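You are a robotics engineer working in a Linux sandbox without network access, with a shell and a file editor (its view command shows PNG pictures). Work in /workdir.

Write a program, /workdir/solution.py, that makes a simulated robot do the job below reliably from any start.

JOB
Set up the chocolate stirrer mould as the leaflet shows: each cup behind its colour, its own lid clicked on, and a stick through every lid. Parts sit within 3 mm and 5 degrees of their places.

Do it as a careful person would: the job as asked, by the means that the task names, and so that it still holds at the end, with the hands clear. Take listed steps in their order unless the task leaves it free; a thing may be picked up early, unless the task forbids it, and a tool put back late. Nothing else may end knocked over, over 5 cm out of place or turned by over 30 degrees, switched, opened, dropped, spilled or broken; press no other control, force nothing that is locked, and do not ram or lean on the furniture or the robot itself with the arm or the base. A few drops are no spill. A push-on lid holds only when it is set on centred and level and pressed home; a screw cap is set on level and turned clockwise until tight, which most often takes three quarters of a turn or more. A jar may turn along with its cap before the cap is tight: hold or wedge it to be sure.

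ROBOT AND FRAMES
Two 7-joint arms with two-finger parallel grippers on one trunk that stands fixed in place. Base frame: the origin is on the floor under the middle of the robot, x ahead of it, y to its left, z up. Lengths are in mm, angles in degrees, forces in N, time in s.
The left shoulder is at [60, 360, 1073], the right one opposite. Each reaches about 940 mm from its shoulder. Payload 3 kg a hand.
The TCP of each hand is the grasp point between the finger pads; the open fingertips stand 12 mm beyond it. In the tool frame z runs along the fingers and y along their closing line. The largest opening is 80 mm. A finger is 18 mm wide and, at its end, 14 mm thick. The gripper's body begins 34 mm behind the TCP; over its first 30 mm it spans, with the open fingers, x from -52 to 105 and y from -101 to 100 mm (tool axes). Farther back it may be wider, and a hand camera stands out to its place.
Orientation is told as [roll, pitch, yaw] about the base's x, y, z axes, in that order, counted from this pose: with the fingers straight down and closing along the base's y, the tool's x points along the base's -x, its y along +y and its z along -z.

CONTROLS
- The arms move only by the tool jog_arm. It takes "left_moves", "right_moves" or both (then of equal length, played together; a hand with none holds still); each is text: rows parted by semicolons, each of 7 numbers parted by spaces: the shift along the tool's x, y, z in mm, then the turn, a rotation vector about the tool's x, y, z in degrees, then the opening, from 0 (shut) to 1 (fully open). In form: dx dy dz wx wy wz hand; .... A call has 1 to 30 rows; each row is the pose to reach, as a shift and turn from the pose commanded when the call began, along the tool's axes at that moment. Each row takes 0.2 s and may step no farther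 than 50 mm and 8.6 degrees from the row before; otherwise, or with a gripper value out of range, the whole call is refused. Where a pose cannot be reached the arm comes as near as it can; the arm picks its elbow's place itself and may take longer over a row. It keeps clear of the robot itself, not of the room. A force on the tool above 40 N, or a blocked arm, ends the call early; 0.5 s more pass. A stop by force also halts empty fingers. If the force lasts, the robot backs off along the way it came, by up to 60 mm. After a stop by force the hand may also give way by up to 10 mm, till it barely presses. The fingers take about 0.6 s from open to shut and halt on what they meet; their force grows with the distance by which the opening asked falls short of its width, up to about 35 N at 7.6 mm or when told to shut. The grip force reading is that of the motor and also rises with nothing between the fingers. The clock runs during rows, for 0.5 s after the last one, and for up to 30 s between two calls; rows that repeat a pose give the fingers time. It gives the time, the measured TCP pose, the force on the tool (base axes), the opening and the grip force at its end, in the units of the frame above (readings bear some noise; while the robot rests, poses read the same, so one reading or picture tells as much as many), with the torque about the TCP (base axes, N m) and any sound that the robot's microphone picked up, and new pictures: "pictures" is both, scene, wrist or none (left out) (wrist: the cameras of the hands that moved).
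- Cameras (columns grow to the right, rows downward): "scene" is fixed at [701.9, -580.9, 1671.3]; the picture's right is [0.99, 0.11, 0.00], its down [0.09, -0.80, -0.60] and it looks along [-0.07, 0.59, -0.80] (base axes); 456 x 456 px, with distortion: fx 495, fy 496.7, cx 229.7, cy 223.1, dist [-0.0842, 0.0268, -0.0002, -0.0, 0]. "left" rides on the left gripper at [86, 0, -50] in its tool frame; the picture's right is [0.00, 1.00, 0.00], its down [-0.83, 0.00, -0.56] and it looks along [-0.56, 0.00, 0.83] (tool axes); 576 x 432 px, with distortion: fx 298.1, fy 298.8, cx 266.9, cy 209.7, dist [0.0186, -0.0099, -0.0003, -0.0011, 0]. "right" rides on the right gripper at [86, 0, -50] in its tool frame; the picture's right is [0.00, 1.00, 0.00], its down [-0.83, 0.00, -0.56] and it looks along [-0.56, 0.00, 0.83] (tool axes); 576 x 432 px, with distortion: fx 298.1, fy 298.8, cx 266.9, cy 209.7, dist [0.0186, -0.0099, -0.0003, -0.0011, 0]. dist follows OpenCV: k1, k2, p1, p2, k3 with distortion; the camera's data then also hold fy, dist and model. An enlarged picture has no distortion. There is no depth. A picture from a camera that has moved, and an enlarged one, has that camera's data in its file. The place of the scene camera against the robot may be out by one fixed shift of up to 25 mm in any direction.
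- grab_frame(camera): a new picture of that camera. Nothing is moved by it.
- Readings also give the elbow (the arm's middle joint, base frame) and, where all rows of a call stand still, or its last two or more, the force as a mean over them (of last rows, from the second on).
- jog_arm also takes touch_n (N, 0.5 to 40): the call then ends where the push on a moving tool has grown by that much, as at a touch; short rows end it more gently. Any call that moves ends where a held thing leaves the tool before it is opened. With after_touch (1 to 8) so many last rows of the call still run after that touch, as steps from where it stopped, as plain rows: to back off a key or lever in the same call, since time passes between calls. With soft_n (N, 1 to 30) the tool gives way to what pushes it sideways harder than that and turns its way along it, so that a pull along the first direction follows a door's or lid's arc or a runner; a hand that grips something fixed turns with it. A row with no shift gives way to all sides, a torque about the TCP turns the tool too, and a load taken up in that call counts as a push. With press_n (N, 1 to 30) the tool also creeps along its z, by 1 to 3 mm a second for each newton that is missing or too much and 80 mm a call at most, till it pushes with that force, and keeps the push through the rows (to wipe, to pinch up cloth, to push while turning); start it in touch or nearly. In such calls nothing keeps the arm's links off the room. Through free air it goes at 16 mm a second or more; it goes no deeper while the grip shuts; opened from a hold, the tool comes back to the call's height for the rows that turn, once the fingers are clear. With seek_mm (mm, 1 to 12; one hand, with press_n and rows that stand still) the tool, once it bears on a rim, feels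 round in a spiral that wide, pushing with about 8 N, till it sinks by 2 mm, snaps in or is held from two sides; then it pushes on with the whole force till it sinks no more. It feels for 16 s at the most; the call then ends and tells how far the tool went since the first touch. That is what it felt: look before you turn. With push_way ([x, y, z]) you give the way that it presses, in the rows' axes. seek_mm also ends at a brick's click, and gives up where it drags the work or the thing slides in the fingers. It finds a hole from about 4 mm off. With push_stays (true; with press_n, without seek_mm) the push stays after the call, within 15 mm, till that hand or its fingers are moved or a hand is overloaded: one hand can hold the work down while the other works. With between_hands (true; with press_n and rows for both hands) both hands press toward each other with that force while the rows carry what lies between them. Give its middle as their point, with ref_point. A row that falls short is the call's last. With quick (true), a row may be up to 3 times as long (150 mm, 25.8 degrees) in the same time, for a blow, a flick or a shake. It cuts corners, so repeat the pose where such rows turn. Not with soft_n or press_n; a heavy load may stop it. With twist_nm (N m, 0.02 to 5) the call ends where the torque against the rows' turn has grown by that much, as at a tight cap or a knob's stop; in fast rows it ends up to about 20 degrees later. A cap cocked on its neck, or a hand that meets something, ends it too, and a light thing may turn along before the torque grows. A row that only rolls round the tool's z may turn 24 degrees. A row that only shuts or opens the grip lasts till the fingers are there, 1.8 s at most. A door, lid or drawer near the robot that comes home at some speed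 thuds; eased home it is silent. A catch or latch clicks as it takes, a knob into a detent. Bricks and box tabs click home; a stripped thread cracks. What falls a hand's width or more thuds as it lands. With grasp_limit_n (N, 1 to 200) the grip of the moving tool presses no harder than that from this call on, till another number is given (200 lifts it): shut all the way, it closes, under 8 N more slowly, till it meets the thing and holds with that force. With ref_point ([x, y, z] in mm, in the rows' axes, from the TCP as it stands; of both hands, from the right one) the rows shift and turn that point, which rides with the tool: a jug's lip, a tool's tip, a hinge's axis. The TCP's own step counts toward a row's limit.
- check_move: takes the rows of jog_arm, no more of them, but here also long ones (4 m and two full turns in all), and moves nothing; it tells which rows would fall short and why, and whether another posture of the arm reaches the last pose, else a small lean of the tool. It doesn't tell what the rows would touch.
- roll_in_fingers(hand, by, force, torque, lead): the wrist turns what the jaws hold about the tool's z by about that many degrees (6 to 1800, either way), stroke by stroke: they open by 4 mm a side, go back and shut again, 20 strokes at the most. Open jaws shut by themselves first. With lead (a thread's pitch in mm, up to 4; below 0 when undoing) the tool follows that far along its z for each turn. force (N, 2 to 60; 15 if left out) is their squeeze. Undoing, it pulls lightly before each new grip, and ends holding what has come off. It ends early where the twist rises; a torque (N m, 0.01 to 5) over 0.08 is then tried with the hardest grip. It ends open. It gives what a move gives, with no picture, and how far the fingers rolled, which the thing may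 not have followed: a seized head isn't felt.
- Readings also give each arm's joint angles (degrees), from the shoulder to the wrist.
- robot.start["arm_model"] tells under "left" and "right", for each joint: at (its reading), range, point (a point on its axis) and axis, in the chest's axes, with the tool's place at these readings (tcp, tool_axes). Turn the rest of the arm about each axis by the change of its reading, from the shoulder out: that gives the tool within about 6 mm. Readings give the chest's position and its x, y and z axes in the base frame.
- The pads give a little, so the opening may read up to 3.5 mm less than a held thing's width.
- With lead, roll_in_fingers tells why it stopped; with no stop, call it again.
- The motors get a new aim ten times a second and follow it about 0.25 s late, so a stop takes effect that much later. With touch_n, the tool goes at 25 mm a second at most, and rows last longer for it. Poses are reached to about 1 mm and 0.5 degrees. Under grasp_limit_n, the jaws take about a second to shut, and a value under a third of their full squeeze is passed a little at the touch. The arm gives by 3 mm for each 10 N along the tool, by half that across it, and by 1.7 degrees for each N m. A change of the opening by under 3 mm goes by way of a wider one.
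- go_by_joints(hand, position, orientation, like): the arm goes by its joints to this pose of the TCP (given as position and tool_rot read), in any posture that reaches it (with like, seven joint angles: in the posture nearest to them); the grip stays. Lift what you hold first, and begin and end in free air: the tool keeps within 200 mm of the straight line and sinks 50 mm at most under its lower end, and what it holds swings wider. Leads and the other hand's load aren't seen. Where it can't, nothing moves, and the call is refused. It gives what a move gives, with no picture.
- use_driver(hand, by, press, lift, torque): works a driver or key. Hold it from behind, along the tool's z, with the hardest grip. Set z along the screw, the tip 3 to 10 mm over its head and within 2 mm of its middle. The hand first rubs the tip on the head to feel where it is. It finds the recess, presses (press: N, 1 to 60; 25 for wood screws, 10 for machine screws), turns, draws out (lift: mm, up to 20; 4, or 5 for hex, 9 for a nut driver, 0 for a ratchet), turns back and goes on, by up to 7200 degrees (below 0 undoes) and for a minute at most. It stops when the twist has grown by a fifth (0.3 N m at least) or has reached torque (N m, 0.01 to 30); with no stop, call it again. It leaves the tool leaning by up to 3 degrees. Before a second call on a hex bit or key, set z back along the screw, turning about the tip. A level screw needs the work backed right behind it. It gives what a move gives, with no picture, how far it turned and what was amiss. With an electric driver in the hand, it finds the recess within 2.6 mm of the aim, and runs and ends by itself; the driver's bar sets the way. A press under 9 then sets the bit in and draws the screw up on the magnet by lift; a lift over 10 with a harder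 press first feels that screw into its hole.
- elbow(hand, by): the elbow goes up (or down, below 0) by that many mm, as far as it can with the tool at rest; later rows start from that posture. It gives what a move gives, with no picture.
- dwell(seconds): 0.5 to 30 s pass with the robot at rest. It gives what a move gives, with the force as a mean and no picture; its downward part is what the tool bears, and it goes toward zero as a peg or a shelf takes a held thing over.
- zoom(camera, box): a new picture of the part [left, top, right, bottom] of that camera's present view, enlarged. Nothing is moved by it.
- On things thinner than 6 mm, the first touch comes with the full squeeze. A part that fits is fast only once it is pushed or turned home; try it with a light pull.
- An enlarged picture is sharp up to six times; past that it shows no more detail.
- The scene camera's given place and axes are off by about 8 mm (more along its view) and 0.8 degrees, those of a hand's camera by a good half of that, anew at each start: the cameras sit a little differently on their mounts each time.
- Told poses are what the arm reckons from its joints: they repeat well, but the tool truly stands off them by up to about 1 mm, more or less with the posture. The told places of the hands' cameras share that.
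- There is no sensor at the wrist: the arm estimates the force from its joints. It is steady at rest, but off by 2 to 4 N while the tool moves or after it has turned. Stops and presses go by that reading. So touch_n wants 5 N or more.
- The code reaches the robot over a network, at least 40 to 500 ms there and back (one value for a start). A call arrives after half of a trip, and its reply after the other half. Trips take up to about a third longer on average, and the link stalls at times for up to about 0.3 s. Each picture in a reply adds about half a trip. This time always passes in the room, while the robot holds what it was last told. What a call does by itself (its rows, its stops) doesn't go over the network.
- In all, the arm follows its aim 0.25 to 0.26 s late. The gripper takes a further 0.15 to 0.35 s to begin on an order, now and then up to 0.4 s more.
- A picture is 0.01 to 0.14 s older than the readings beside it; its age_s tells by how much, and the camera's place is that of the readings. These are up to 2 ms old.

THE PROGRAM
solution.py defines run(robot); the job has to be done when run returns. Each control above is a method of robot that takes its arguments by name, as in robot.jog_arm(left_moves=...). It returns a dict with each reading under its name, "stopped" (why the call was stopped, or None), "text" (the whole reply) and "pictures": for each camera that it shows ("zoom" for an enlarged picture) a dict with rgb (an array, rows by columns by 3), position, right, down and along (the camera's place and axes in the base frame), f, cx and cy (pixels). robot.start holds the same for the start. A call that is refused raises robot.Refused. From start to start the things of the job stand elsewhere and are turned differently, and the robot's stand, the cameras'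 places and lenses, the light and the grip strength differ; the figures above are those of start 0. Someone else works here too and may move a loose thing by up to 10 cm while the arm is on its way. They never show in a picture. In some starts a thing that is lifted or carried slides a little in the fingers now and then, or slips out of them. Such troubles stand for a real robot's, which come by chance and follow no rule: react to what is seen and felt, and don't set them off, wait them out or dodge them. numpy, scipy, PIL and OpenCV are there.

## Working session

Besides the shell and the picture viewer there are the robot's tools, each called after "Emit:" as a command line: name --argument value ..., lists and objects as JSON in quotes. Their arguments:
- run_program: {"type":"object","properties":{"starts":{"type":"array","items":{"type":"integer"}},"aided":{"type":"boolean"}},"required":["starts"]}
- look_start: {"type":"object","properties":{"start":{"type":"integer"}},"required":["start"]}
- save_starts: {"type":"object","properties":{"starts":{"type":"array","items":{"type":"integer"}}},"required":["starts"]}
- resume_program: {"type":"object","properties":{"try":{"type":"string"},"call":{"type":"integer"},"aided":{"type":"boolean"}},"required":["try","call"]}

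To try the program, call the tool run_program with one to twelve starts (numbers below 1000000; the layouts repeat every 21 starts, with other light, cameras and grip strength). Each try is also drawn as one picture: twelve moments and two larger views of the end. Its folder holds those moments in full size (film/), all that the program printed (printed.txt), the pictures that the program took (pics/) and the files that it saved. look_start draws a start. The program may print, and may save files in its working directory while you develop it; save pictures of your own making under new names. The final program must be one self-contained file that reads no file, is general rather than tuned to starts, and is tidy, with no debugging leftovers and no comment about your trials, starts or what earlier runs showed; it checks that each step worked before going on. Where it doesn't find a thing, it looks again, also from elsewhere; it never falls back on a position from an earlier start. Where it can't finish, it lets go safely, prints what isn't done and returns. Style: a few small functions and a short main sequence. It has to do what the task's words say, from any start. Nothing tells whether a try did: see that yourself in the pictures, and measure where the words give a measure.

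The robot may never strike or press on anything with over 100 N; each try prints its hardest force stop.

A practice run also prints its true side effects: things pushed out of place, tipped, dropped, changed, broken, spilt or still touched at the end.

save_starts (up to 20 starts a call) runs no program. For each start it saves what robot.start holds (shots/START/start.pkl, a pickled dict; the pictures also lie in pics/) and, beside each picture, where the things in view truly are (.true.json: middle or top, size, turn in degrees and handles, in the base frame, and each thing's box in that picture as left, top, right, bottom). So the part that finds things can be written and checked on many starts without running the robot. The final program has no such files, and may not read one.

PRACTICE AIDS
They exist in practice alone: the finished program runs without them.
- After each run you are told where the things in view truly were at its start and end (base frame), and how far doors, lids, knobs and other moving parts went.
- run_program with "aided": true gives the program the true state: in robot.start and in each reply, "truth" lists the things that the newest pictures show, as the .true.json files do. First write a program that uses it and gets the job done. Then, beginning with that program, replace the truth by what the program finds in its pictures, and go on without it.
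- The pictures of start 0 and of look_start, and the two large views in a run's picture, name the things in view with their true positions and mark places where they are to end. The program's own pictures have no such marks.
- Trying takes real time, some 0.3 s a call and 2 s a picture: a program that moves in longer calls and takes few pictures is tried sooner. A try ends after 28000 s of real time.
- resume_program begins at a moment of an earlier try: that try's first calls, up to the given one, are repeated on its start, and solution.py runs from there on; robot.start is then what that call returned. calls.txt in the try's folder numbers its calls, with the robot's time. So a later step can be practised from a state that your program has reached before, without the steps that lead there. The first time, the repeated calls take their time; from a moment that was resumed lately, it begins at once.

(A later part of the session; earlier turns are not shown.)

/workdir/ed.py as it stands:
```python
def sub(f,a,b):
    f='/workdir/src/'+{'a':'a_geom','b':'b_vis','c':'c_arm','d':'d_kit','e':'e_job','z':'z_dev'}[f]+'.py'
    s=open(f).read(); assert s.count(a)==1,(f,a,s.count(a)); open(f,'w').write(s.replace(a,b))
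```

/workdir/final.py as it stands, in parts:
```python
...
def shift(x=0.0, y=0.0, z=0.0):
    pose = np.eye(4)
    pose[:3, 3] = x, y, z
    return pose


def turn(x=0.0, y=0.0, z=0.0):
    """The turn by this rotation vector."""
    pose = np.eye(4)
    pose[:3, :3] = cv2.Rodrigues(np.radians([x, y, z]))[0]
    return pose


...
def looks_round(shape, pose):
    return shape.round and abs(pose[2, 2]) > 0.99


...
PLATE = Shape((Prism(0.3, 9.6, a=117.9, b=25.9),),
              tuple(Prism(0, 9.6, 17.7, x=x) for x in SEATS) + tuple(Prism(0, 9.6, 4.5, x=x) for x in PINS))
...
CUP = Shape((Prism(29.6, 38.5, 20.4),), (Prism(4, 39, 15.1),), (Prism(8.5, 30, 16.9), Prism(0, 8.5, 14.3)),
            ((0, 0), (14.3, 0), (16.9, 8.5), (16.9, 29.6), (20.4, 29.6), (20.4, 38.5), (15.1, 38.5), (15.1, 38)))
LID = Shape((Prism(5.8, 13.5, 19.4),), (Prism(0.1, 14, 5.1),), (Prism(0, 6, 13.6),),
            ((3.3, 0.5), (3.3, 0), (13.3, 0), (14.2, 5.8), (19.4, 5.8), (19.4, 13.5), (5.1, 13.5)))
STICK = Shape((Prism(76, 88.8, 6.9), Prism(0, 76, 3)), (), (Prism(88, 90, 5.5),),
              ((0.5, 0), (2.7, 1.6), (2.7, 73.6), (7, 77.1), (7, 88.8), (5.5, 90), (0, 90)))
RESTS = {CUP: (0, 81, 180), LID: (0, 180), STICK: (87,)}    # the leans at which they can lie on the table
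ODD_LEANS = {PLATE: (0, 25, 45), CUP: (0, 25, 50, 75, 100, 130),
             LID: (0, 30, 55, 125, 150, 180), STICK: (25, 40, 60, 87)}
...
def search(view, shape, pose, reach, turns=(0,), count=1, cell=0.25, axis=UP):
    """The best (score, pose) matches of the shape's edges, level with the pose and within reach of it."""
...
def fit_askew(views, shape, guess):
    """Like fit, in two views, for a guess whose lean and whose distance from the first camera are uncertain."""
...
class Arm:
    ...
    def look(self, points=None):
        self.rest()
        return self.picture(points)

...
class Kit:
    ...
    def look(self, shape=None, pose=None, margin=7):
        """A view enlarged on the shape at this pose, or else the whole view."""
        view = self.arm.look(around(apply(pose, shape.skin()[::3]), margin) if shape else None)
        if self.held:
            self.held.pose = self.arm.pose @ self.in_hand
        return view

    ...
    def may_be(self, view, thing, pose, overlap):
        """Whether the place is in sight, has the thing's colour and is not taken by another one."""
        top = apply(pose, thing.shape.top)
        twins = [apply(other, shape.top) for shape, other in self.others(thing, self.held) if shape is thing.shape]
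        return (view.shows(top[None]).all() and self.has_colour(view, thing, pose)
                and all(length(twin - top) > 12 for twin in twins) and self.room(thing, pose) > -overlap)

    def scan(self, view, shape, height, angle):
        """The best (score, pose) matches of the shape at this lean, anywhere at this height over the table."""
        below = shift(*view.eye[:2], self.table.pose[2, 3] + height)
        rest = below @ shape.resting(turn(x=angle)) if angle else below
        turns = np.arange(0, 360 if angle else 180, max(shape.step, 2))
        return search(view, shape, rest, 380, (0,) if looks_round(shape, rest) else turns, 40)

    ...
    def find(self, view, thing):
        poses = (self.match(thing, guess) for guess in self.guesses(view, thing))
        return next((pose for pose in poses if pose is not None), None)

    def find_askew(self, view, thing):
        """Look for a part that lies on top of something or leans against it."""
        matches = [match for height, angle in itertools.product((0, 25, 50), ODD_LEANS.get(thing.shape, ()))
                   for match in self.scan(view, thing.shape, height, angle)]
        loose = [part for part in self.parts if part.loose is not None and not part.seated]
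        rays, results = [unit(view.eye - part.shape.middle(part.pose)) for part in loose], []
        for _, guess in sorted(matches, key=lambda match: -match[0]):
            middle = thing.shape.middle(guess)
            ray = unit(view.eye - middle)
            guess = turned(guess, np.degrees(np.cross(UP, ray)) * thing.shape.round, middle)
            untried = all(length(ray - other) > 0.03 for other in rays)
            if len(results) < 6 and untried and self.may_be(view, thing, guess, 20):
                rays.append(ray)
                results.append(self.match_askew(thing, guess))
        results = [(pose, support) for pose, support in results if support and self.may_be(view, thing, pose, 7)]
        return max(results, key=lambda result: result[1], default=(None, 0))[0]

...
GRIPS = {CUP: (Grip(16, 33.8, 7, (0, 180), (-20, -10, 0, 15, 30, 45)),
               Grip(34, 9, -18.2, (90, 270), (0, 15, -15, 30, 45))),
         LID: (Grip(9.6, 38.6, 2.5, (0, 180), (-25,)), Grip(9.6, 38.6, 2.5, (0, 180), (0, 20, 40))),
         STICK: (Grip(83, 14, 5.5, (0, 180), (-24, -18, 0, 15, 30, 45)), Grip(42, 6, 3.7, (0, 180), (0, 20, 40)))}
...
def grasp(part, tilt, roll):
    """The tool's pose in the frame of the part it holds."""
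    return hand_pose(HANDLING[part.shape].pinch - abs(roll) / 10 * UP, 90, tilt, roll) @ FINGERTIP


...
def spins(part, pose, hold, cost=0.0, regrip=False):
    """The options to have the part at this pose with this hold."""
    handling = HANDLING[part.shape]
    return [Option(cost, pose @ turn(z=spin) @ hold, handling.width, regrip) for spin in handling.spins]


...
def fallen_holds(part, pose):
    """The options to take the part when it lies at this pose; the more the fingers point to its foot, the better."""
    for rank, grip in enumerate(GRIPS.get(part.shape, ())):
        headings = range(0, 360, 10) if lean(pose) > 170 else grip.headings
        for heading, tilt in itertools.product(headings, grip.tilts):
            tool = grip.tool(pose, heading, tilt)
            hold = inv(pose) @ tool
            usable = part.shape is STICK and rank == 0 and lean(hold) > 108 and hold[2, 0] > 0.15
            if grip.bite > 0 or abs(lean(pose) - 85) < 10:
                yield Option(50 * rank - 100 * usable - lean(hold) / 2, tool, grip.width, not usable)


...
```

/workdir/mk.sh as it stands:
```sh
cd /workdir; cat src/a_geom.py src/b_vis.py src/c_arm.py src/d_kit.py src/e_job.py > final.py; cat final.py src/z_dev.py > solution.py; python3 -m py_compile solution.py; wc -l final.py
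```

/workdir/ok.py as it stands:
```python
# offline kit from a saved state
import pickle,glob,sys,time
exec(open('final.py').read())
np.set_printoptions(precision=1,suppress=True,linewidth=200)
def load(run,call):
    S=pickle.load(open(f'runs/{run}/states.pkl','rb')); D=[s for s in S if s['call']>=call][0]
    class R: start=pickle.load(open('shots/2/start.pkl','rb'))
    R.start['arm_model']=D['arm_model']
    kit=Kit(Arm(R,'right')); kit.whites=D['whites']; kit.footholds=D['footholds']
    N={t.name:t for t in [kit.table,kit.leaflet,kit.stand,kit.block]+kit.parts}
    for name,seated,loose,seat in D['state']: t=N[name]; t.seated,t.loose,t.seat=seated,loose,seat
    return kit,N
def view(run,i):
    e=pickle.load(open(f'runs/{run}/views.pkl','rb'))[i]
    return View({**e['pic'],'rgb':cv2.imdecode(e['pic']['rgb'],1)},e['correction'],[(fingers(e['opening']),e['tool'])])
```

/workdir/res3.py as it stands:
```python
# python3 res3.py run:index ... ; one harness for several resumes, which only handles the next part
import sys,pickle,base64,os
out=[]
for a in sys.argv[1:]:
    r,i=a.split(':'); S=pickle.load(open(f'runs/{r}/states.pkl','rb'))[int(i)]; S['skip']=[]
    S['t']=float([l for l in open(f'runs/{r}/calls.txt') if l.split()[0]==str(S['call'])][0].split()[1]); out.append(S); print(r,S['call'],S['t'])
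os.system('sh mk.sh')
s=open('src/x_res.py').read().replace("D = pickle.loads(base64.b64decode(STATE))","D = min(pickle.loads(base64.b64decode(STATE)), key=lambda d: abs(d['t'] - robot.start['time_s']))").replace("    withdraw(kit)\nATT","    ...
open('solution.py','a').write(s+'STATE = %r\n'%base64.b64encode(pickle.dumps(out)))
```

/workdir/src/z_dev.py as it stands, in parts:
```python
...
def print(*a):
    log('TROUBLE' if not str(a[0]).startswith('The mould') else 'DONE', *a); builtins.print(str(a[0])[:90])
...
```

View /workdir/pics/m1.png

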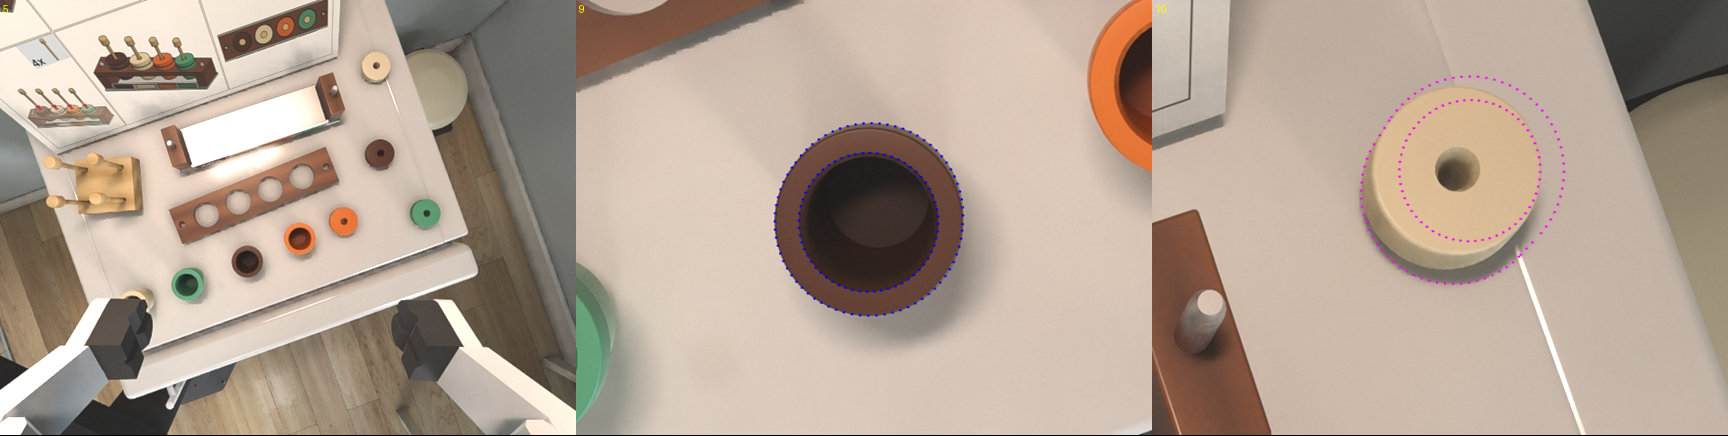

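```bash
cd /workdir && python3 - <<'E'
from ed import sub
sub('d', "        return next((pose for pose in poses if pose is not None), None)", "        return next((pose for pose in poses if pose is not None and self.may_be(view, thing, pose, np.inf)), None)")
sub('d', "for match in self.scan(view, thing.shape, height, angle)]", "for match in self.scan(self.look(), thing.shape, height, angle)]")
sub('d', "        return search(view, shape, rest, 380, (0,) if looks_round(shape, rest) else turns, 40)",
"        cell = 2.4 if angle and shape is PLATE else 1.2\n        return search(view, shape, rest, 380, (0,) if looks_round(shape, rest) else turns, 40, cell)")
sub('a', "PLATE: (0, 25, 45)", "PLATE: (0, 25, 50)")
sub('e', '''    for rank, grip in enumerate(GRIPS.get(part.shape, ())):
''', '''    if part.shape is PLATE:
        yield from spins(part, pose, grasp(part, 20, 0) @ turn(z=180), regrip=True)
    for rank, grip in enumerate(GRIPS.get(part.shape, ())):
''')
E
sh mk.sh; ls runs/049_start8; tail -n2 runs/049_start8/calls.txt; nproc; python3 - <<'E'
from ok import *
kit,N=load('049_start19',50); v=view('049_start19',5)
for s,a in ((PLATE,0),(PLATE,25),(CUP,50),(LID,55),(STICK,40)):
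    t=time.process_time(); w=time.time(); kit.scan(v,s,0,a); print('%.1f/%.1f'%(time.process_time()-t,time.time()-w),end=' ')
t=time.time(); fit_askew([v,v],PLATE,shift(699,-182,850)@turn(z=-43)); print(time.time()-t)
E
grep -E "^> |match_askew" runs/049_start12/log.txt | cut -c1-30 | grep cpu | tr '\n' ' '; python3 res3.py 049_start19:1 049_start8:1
```

```text
1273 final.py
calls.txt
film
film.png
log.txt
pics
printed.txt
solution.py
states.pkl
112 167.4 s dwell
113 167.5 s zoom
2
3.6/3.6 2.0/2.0 3.1/3.1 2.2/2.2 9.0/9.7 1.6677663326263428
> survey cpu 1 > pick plate cpu 33 > put cpu 36 > survey cpu 36 > survey cpu 461 > survey cpu 890 > withdraw cpu 1380 > withdraw cpu 1380 1273 final.py
049_start19 47 88.2
049_start8 47 78.0
```

```bash
cd /workdir && ls && sh mk.sh && wc -l final.py solution.py && awk 'length>120' final.py | head
```

```text
__pycache__
ba0.pkl
ba0.py
ba1.py
c1.py
cams.py
col0.py
ed.py
f0.py
f1.py
f2.py
f3.py
fallen.pkl
final.py
fing0.py
g0.py
g1.py
g2.py
ik0.py
lf0.py
lg.sh
lib0.py
ll.sh
m1.py
m2.py
mk.sh
mo.py
mont.py
off.py
ok.py
old
ov0.py
p0.py
p1.py
p2.py
p3.py
p4.py
p5.py
pics
qs.py
res.py
res2.py
res3.py
rk.py
rs.py
runs
shots
show.py
sl.py
sm.py
solution.py
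src
start0
sv.py
t1.py
t2.py
t3.py
t4.py
t5.py
t6.py
t7.py
t8.py
t9.py
tab.py
th.py
1273 final.py
  1273 final.py
  1364 solution.py
  2637 total
```

```bash
cd /workdir && sed -n 1,450p final.py
```

```text
"""Set up the chocolate stirrer mould: plate, cups, lids, then sticks.

The right hand does all of it, leaning forward with its camera on the far side, so that
the camera looks down on both the part in the fingers and the place where it goes.
Lengths are in mm, angles in degrees; a pose is a 4x4 matrix in the base frame.
"""
import copy
import functools
import itertools
from dataclasses import dataclass
from typing import NamedTuple

import cv2
import numpy as np
from scipy.optimize import least_squares
from scipy.spatial.transform import Rotation


class Trouble(Exception):
    """A step did not work out."""


# ---------------------------------------------------------------- poses

UP = np.array([0.0, 0.0, 1.0])


def shift(x=0.0, y=0.0, z=0.0):
    pose = np.eye(4)
    pose[:3, 3] = x, y, z
    return pose


def turn(x=0.0, y=0.0, z=0.0):
    """The turn by this rotation vector."""
    pose = np.eye(4)
    pose[:3, :3] = cv2.Rodrigues(np.radians([x, y, z]))[0]
    return pose


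def rotvec(pose):
    return Rotation.from_matrix(pose[:3, :3]).as_rotvec(degrees=True)


def inv(pose):
    return np.linalg.inv(pose)


def apply(pose, points):
    return np.asarray(points, float) @ pose[:3, :3].T + pose[:3, 3]


def spot(pose):
    return pose[:3, 3].copy()


def moved_to(pose, point):
    return shift(*(point - spot(pose))) @ pose


def turned(pose, rotation, point):
    """The pose turned by the rotation vector about this point."""
    return shift(*point) @ turn(*rotation) @ shift(*-point) @ pose


def spun(pose, angle):
    """The pose turned on the spot about the upright."""
    return turned(pose, angle * UP, spot(pose))


def bearing(vector):
    return np.degrees(np.arctan2(vector[1], vector[0]))


def length(vectors):
    return np.linalg.norm(vectors, axis=-1)


def unit(vectors):
    return vectors / np.maximum(length(vectors), 1e-9)[..., None]


def lean(pose):
    """How far the pose's z axis is from upright."""
    return np.degrees(np.arccos(np.clip(pose[2, 2], -1, 1)))


def has_fallen(pose):
    return lean(pose) > 45


# ---------------------------------------------------------------- shapes

def circle(radius):
    angles = np.linspace(0, 2 * np.pi, int(24 + 2.4 * radius), endpoint=False)
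    return radius * np.c_[np.cos(angles), np.sin(angles), 0 * angles]


class Prism(NamedTuple):
    """An upright cylinder (radius r) or box (half sides a, b)."""
    z0: float
    z1: float
    r: float = 0.0
    a: float = 0.0
    b: float = 0.0
    x: float = 0.0
    y: float = 0.0

    def distance(self, points):
        dx, dy = abs(points[..., 0] - self.x) - self.a, abs(points[..., 1] - self.y) - self.b
        dz = np.maximum(self.z0 - points[..., 2], points[..., 2] - self.z1)
        return corner_distance(corner_distance(dx, dy) - self.r, dz)

    def perimeter(self):
        """Points round the footprint and their outward normals."""
        if self.r:
            return circle(self.r) + (self.x, self.y, 0), unit(circle(self.r))
        rows = [(s * self.a, t, 0, s, 0, 0) for s in (-1, 1)
                for t in np.linspace(2 - self.b, self.b - 2, int(8 + self.b / 2))]
        rows += [(t, s * self.b, 0, 0, s, 0) for s in (-1, 1)
                 for t in np.linspace(2 - self.a, self.a - 2, int(8 + self.a / 2))]
        return np.array(rows)[:, :3] + (self.x, self.y, 0), np.array(rows)[:, 3:]

    def skin(self):
        """Points all over the surface."""
        half = np.array([self.a + self.r, self.b + self.r, (self.z1 - self.z0) / 2])
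        ticks = [np.linspace(-h, h, int(2 * h / np.clip(half.max() / 4, 4, 10)) + 2) for h in half]
        points = np.array(list(itertools.product(*ticks)))
        points = points[(abs(points) == half).any(axis=1)]
        if self.r:
            points[:, :2] /= np.maximum(length(points[:, :2]) / self.r, 1)[:, None]
        return points + (self.x, self.y, self.z0 + half[2])


def corner_distance(u, v):
    return np.hypot(np.maximum(u, 0), np.maximum(v, 0)) + np.minimum(np.maximum(u, v), 0)


class Shape(NamedTuple):
    solids: tuple = ()
    bores: tuple = ()
    plain: tuple = ()       # solids that only take up room
    profile: tuple = ()     # (radius, height) round a turned part, for its outline when it is tipped
    lines: tuple = ()       # if any, they are looked for instead of the outline

    @property
    def round(self):
        return self.solids[0].r > 0

    @property
    def top(self):
        return self.bounds()[1][2] * UP

    @property
    def step(self):
        """The turn that moves its outermost points by 2 mm."""
        return np.degrees(2 / length(self.skin() - self.top / 2).max())

    def middle(self, pose):
        return apply(pose, self.top / 2)

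    @functools.cache
    def skin(self):
        return np.vstack([prism.skin() for prism in self.solids + self.plain])

    @functools.cache
    def bounds(self):
        return self.skin().min(axis=0), self.skin().max(axis=0)

    def foot(self, pose):
        """The lowest point of the shape at this pose."""
        points = apply(pose, self.skin())
        return points[points[:, 2] < points[:, 2].min() + 0.3].mean(axis=0)

    def resting(self, pose):
        """The pose moved so that the shape touches the level of the origin, with its middle over that."""
        return shift(*-self.middle(pose)[:2], -self.foot(pose)[2]) @ pose

    def distance(self, points, most):
        """How far the points are from the shape, up to that much."""
        near = ((points > self.bounds()[0] - most) & (points < self.bounds()[1] + most)).all(axis=-1)
        distances = np.full(near.shape, float(most))
        if near.any():
            solid = np.min([prism.distance(points[near]) for prism in self.solids + self.plain], axis=0)
            bores = [bore._replace(z0=bore.z0 - 99 * (bore.z0 <= 0), z1=bore.z1 + 99) for bore in self.bores]
            distances[near] = np.max([solid] + [-bore.distance(points[near]) for bore in bores], axis=0)
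        return np.minimum(distances, most)

    def hides(self, points, eye, margin):
        """Which points the shape covers as seen from the eye."""
        steps = np.r_[np.geomspace(0.003, 0.1, 14), np.linspace(0.12, 0.9, 45)]
        rays = points[:, None] + (eye - points)[:, None] * steps[:, None]
        return self.distance(rays, 1).min(axis=1) < margin

    def edges(self, pose, eye):
        """Points and tangents, in the shape's frame, of the outline and of the bores' mouths as seen from the eye."""
        if self.lines:
            starts, ends = np.array(self.lines).transpose(1, 0, 2)
            points = np.linspace(0.88 * starts + 0.12 * ends, 0.15 * starts + 0.85 * ends, 20, axis=1)
            return points.reshape(-1, 3), np.repeat(unit(ends - starts), 20, axis=0)
        eye, tipped = apply(inv(pose), eye), self.profile and lean(pose) > 20
        points, tangents = map(np.vstack, self.turned_edges(eye) if tipped else self.prism_edges(eye))
        shown = ~self.hides(points, eye, -0.5 if tipped else -0.05)
        return points[shown], tangents[shown]

    def prism_edges(self, eye):
        points, tangents = [], []
        for prism in self.solids + self.bores:
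            bore = prism in self.bores
            foot, normals = prism.perimeter()
            facing = ((eye - foot) * normals).sum(axis=1) * (-1 if bore else 1)
            for z, cap in ((prism.z0, eye[2] < prism.z0), (prism.z1, eye[2] > prism.z1)):
                keep = (((facing > 0) != cap) | (bore and cap)) & (not (bore and 0 < z < prism.z1))
                points.append(foot[keep] + z * UP)
                tangents.append(np.cross(UP, normals[keep]))
            if prism.r and not bore:
                heights = np.arange(prism.z0 + 1, prism.z1, 1.5 / max(length(unit(eye)[:2]), 0.1))
                for i in np.flatnonzero(facing * np.roll(facing, 1) < 0):
                    points.append(foot[i if abs(facing[i]) < abs(facing[i - 1]) else i - 1] + np.outer(heights, UP))
                    tangents.append(np.tile(UP, (len(heights), 1)))
        return points, tangents

    def turned_edges(self, eye):
        outward = unit(circle(12))
        rings = np.array([radius * outward + z * UP for radius, z in self.profile])
        along, across = np.diff(rings, axis=0), np.cross(UP, outward)
        facing = (np.cross(across, along) * (eye - rings[1:])).sum(axis=2) > 0
        sharp = (np.cross(unit(along[1:]), unit(along[:-1])) * across).sum(axis=2) > 0.8
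        ring, i = np.nonzero((facing[1:] != facing[:-1]) | (sharp & facing[1:]))
        points, tangents = [rings[ring + 1, i]], [across[i]]
        for ring, i in zip(*np.nonzero(facing != np.roll(facing, 1, axis=1))):
            steps = np.arange(0.7, length(along[ring, i]), 1.5)
            points.append(rings[ring, i] + np.outer(steps, unit(along[ring, i])))
            tangents.append(np.tile(unit(along[ring, i]), (len(steps), 1)))
        return points, tangents


def looks_round(shape, pose):
    return shape.round and abs(pose[2, 2]) > 0.99


SEATS = (72.0, 24.0, -24.0, -72.0)
PINS = (-108.0, 108.0)
PLATE = Shape((Prism(0.3, 9.6, a=117.9, b=25.9),),
              tuple(Prism(0, 9.6, 17.7, x=x) for x in SEATS) + tuple(Prism(0, 9.6, 4.5, x=x) for x in PINS))
STAND = Shape(tuple(Prism(8, 39.5, a=9.8, b=25.8, x=x) for x in PINS), (),
              tuple(Prism(40, 57, 4, x=x) for x in PINS)
              + (Prism(-8, 7.9, a=118, b=30), Prism(0, 22, a=97, b=1.5, y=-27.5)))
CUP = Shape((Prism(29.6, 38.5, 20.4),), (Prism(4, 39, 15.1),), (Prism(8.5, 30, 16.9), Prism(0, 8.5, 14.3)),
            ((0, 0), (14.3, 0), (16.9, 8.5), (16.9, 29.6), (20.4, 29.6), (20.4, 38.5), (15.1, 38.5), (15.1, 38)))
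LID = Shape((Prism(5.8, 13.5, 19.4),), (Prism(0.1, 14, 5.1),), (Prism(0, 6, 13.6),),
            ((3.3, 0.5), (3.3, 0), (13.3, 0), (14.2, 5.8), (19.4, 5.8), (19.4, 13.5), (5.1, 13.5)))
STICK = Shape((Prism(76, 88.8, 6.9), Prism(0, 76, 3)), (), (Prism(88, 90, 5.5),),
              ((0.5, 0), (2.7, 1.6), (2.7, 73.6), (7, 77.1), (7, 88.8), (5.5, 90), (0, 90)))
RESTS = {CUP: (0, 81, 180), LID: (0, 180), STICK: (87,)}    # the leans at which they can lie on the table
ODD_LEANS = {PLATE: (0, 25, 50), CUP: (0, 25, 50, 75, 100, 130),
             LID: (0, 30, 55, 125, 150, 180), STICK: (25, 40, 60, 87)}
BLOCK = Shape((Prism(1.5, 28, a=38, b=35.9),))
BLOCK_HOLES = np.array([shift(x, y, 6) for x in (24, -24) for y in (-22, 22)])
TABLE = Shape(plain=(Prism(-300, 0, a=700, b=700),))
LEAFLET = Shape(plain=(Prism(-60, 3, a=213, b=150, y=150),),
                lines=tuple(((x, y, 0), (x + 140, y, 0)) for x in (-210, -70, 70) for y in (4, 12.5))
                + tuple(((x, 5, 0), (x, 65, 0)) for x in (-210, -200, -100, 50, 200, 210)))
LEAFLET_SLOPE = turn(x=60)

PAD_LINES = {-1: (((8.35, -9.49, 10.19), (8.35, -9.43, -4.66)), ((8.45, -8.05, -5.21), (-8.5, -8.06, -5.19)),
                  ((-8.5, -7.85, -5.27), (-9.07, 0.17, -4.75)), ((4.96, 0.02, 12.91), (7.41, -9.52, 11.28))),
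             1: (((8.75, 9.46, 9.09), (8.94, 9.4, -5.22)), ((8.91, 7.98, -5.41), (-8.03, 8.1, -5.35)),
                 ((-8.11, 8.11, -5.47), (-9.13, 0.22, -4.73)), ((6.6, 0.09, 11.87), (6.37, 8.99, 12.24)))}
PALM = Shape(plain=(Prism(-40, -34, a=17, b=101), Prism(-52, -40, a=21, b=101), Prism(-64, -52, a=25, b=101),
                    Prism(-100, -64, a=31, b=101), Prism(-83, -46, a=11, b=25, x=-41), Prism(-295, -100, 55),
                    Prism(-76, -42, a=19, b=15, x=99), Prism(-100, -60, a=30, b=15, x=60)))


def fingers(opening):
    """The two fingers in the tool's frame, with the outlines of their pads as the hand's camera sees them."""
    steps = ((-5.5, 12, 8.8, 0, 14), (-14, -5.5, 9.5, 8, 19), (-24, -14, 10, 11, 23), (-36, -24, 10.5, 12, 27))
    return Shape(plain=tuple(Prism(z0, z1, a=a, b=(y1 - y0) / 2, y=side * (opening + y0 + y1) / 2)
                             for z0, z1, a, y0, y1 in steps for side in (-1, 1)),
                 lines=tuple(tuple((x, y + side * opening / 2, z) for x, y, z in line)
                             for side, lines in PAD_LINES.items() for line in lines))


# ---------------------------------------------------------------- seeing

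class View:
    """An undistorted picture, the pose of its camera and the (shape, pose) pairs that stand in its way."""

    def __init__(self, picture, correction, covers=()):
        told = shift(*picture["position"])
        told[:3, :3] = np.c_[picture["right"], picture["down"], picture["along"]]
        self.camera = told @ correction
        self.eye = spot(self.camera)
        self.f, self.centre = picture["f"], np.array([picture["cx"], picture["cy"]])
        self.rgb = cv2.GaussianBlur(np.float32(picture["rgb"]), (0, 0), 0.65 + self.f / 2000)
        self.lab = cv2.cvtColor(self.rgb / 255, cv2.COLOR_RGB2Lab) * np.float32([1, 2, 2])
        self.grain = np.median(length(np.diff(self.lab[::3], axis=1)))
        self.size = np.array(self.rgb.shape[1::-1])
        self.covers = list(covers)

    def past(self, covers):
        """The same view with more things in its way."""
        view = copy.copy(self)
        view.covers = self.covers + covers
        return view

    def project(self, points):
        local = apply(inv(self.camera), points)
        return local[..., :2] / np.maximum(local[..., 2:], 1) * self.f + self.centre

    def scale(self, point):
        """Pixels per mm at this point."""
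        return self.f / max(apply(inv(self.camera), point)[2], 1)

    def frames(self, pixels):
        return ((pixels > 4) & (pixels < self.size - 5)).all(axis=-1)

    def shows(self, points):
        shown = self.frames(self.project(points))
        for shape, pose in self.covers:
            shown &= ~shape.hides(apply(inv(pose), points), apply(inv(pose), self.eye), margin=0.7)
        return shown

    def colours(self, points):
        """The colours at those of the points that are in sight."""
        return sample(self.rgb, self.project(points)[None])[0][self.shows(points)]


def sample(image, pixels):
    return cv2.remap(image, np.float32(pixels), None, cv2.INTER_CUBIC, borderMode=cv2.BORDER_REPLICATE)


def edge_map(view, middle, half, cell):
    """Edge directions, as doubled angles, on a level grid round the middle."""
    ticks = np.arange(-half, half + 1) * cell
    pixels = view.project(middle + np.stack(np.broadcast_arrays(ticks[None], ticks[:, None], 0.0), axis=-1))
    flat = sample(cv2.GaussianBlur(view.lab, (0, 0), max(0.4 * cell * view.scale(middle), 0.1)), pixels)
    gx, gy = cv2.Sobel(flat, -1, 1, 0) / 8, cv2.Sobel(flat, -1, 0, 1) / 8
    xx, yy, xy = (gx * gx).sum(axis=2), (gy * gy).sum(axis=2), (gx * gy).sum(axis=2)
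    field = np.dstack([xx - yy, 2 * xy]) * (view.frames(pixels) / (xx + yy + 4))[..., None]
    return cv2.GaussianBlur(np.float32(field), (0, 0), 0.7)


def search(view, shape, pose, reach, turns=(0,), count=1, cell=0.25, axis=UP):
    """The best (score, pose) matches of the shape's edges, level with the pose and within reach of it."""
    eye = view.eye if reach <= 40 else spot(pose) + (0.1, 0.2, 5000)
    points = apply(pose, shape.edges(pose, eye)[0])
    middle = np.r_[shape.middle(pose)[:2], np.median(points[:, 2])]
    cell = max(cell, min(max(reach / 40, 0.7 / view.scale(middle)), 1.2))
    span, size = int(reach / cell), int((1.3 * length(points - middle).max() + 3) / cell)
    field = edge_map(view, middle, span + size, cell)
    poses, scores = [turned(pose, angle * axis, shape.middle(pose)) for angle in turns], []
    for pose in poses:
        points, tangents = shape.edges(pose, eye)
        rays = apply(pose, [points, points + 0.1 * tangents]) - eye
        first, second = (eye + rays * (middle[2] - eye[2]) / rays[..., 2:] - middle)[..., :2] / cell
        normal = 2 * np.arctan2(*(second - first).T)
        template = np.zeros((2 * size + 1, 2 * size + 1, 2), np.float32)
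        columns, rows = np.clip(np.round(first).astype(int) + size, 0, 2 * size).T
        np.add.at(template, (rows, columns), np.c_[np.cos(normal), -np.sin(normal)] / len(points))
        scores.append(cv2.matchTemplate(field, template, cv2.TM_CCORR))
    best, which, matches = np.max(scores, axis=0), np.argmax(scores, axis=0), []
    for _ in range(count):
        row, column = np.unravel_index(best.argmax(), best.shape)
        offset = shift((column - span) * cell, (row - span) * cell)
        matches.append((best[row, column], offset @ poses[which[row, column]]))
        cv2.circle(best, (int(column), int(row)), int(12 / cell), -1, -1)
    return matches


def nearest_edges(view, shape, pose, window):
    """Model points in sight, the picture's edges within the window of them, and scaled edge normals."""
    points, tangents = shape.edges(pose, view.eye)
    shown = view.shows(apply(pose, points))
    points, tangents = points[shown], tangents[shown]
    if len(points) == 0:
        return points, np.zeros((0, 2)), np.zeros((0, 2))
    pixels = view.project(apply(pose, points))
    normals = unit(view.project(apply(pose, points + 0.1 * tangents)) - pixels)[:, ::-1] * (1, -1)
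    scale = view.scale(apply(pose, points).mean(axis=0))
    width = max(2.0, np.ceil(window * scale))
    steps = np.arange(-width - 1, width + 1.1, 0.5)
    profiles = np.array([sample(view.lab, (pixels + aside * normals[:, ::-1] * (1, -1))[:, None]
                                + normals[:, None] * steps[:, None]) for aside in (-2, 0, 2)])
    slopes = length((profiles[:, :, 2:] - profiles[:, :, :-2]).mean(axis=0))
    before, here, after = slopes[:, :-2], slopes[:, 1:-1], slopes[:, 2:]
    clutter = 1.5 * view.grain + 0.2 * length(profiles[2] - profiles[0])[:, 2:-2]
    merit = ((here >= before) & (here > after) & (here > clutter)) * np.sqrt(here) * np.exp(-(steps[2:-2] / width) ** 2)
    pick = np.arange(len(points)), merit.argmax(axis=1)
    offsets = steps[2:-2] + 0.25 * (after - before) / np.maximum(2 * here - before - after, 1e-6)
    found = (merit[pick] > 0)[:, None]
    return points, pixels + normals * offsets[pick][:, None] * found, normals * found / scale


def fit(views, shape, pose, freedom, frame=None, windows=(1.6, 1.0, 0.6, 0.4)):
    """Move the pose until the shape's edges lie on those in the views.

    Freedom is how far it may plausibly shift along and turn about the frame's axes.
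    Gives the pose and the share of its edges that the views bear out.
    """
    frame = shift(*spot(pose)) if frame is None else frame
    within = inv(frame) @ pose

    def posed(change):
        return frame @ shift(*(change * freedom)[:3]) @ turn(*(change * freedom)[3:]) @ within

    def misses(change):
        return np.concatenate([((view.project(apply(posed(change), points)) - pixels) * normals).sum(axis=1)
                               for view, (points, pixels, normals) in zip(views, pairs)])

    change = np.zeros(6)
    for window in windows:
        pairs = [nearest_edges(view, shape, posed(change), window) for view in views]
        miss, step = misses(change), np.zeros(6)
        if len(miss) < 15:
            return pose, 0.0
        slopes = np.array([misses(change + 0.001 * axis) - miss for axis in np.eye(6)]).T / 0.001
        for _ in range(6):
            weighted = slopes.T / (0.3 ** 2 * (1 + (4 * (miss + slopes @ step) / window) ** 2))
            step = -np.linalg.solve(weighted @ slopes + np.eye(6), weighted @ miss + change)
        change += step
    found = np.concatenate([length(normals) for _, _, normals in pairs])
    return posed(change), np.mean((found > 0) & (abs(misses(change)) < 0.25 + 0.5 * found))


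def fit_askew(views, shape, guess):
    """Like fit, in two views, for a guess whose lean and whose distance from the first camera are uncertain."""
    ray = unit(views[0].eye - shape.middle(guess))
    across, most = (unit(np.cross(ray, guess[:3, 2])), 80) if shape.round else (guess[:3, 0], 20)
    starts = []
    for angle, nearer in itertools.product(range(-most, most + 1, 10), (-15, 0, 15)):
        start = shift(*nearer * ray) @ turned(guess, angle * across, shape.middle(guess))
        score, start = search(views[0], shape, start, 8, (-shape.step, 0, shape.step), cell=0.5, axis=ray)[0]
        starts.append((score + search(views[1], shape, start, 1.5, cell=0.5)[0][0], start))
    fits = [fit(views, shape, start, (5, 5, 5, 8, 8, 8), windows=(2.5, 1.5, 1, 0.6, 0.4))
            for _, start in sorted(starts, key=lambda match: -match[0])[:6]]
    return max(fits, key=lambda result: result[1])


def levelled(view, shape, pose, like):
    """The pose that looks the same in the view but has the height and the lean of the other."""
    points = shape.edges(pose, view.eye)[0]
    middle = points[view.shows(apply(pose, points))].mean(axis=0)
    like = spun(like, rotvec(pose @ inv(like))[2])
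    ray, point = apply(pose, middle) - view.eye, apply(like, middle)
    return shift(*(view.eye + ray * (point[2] - view.eye[2]) / ray[2] - point)) @ like


def camera_error(views, tool, opening, rough=False):
    """The change to the camera's pose that puts the finger pads where the tool is, and how well they match."""
```

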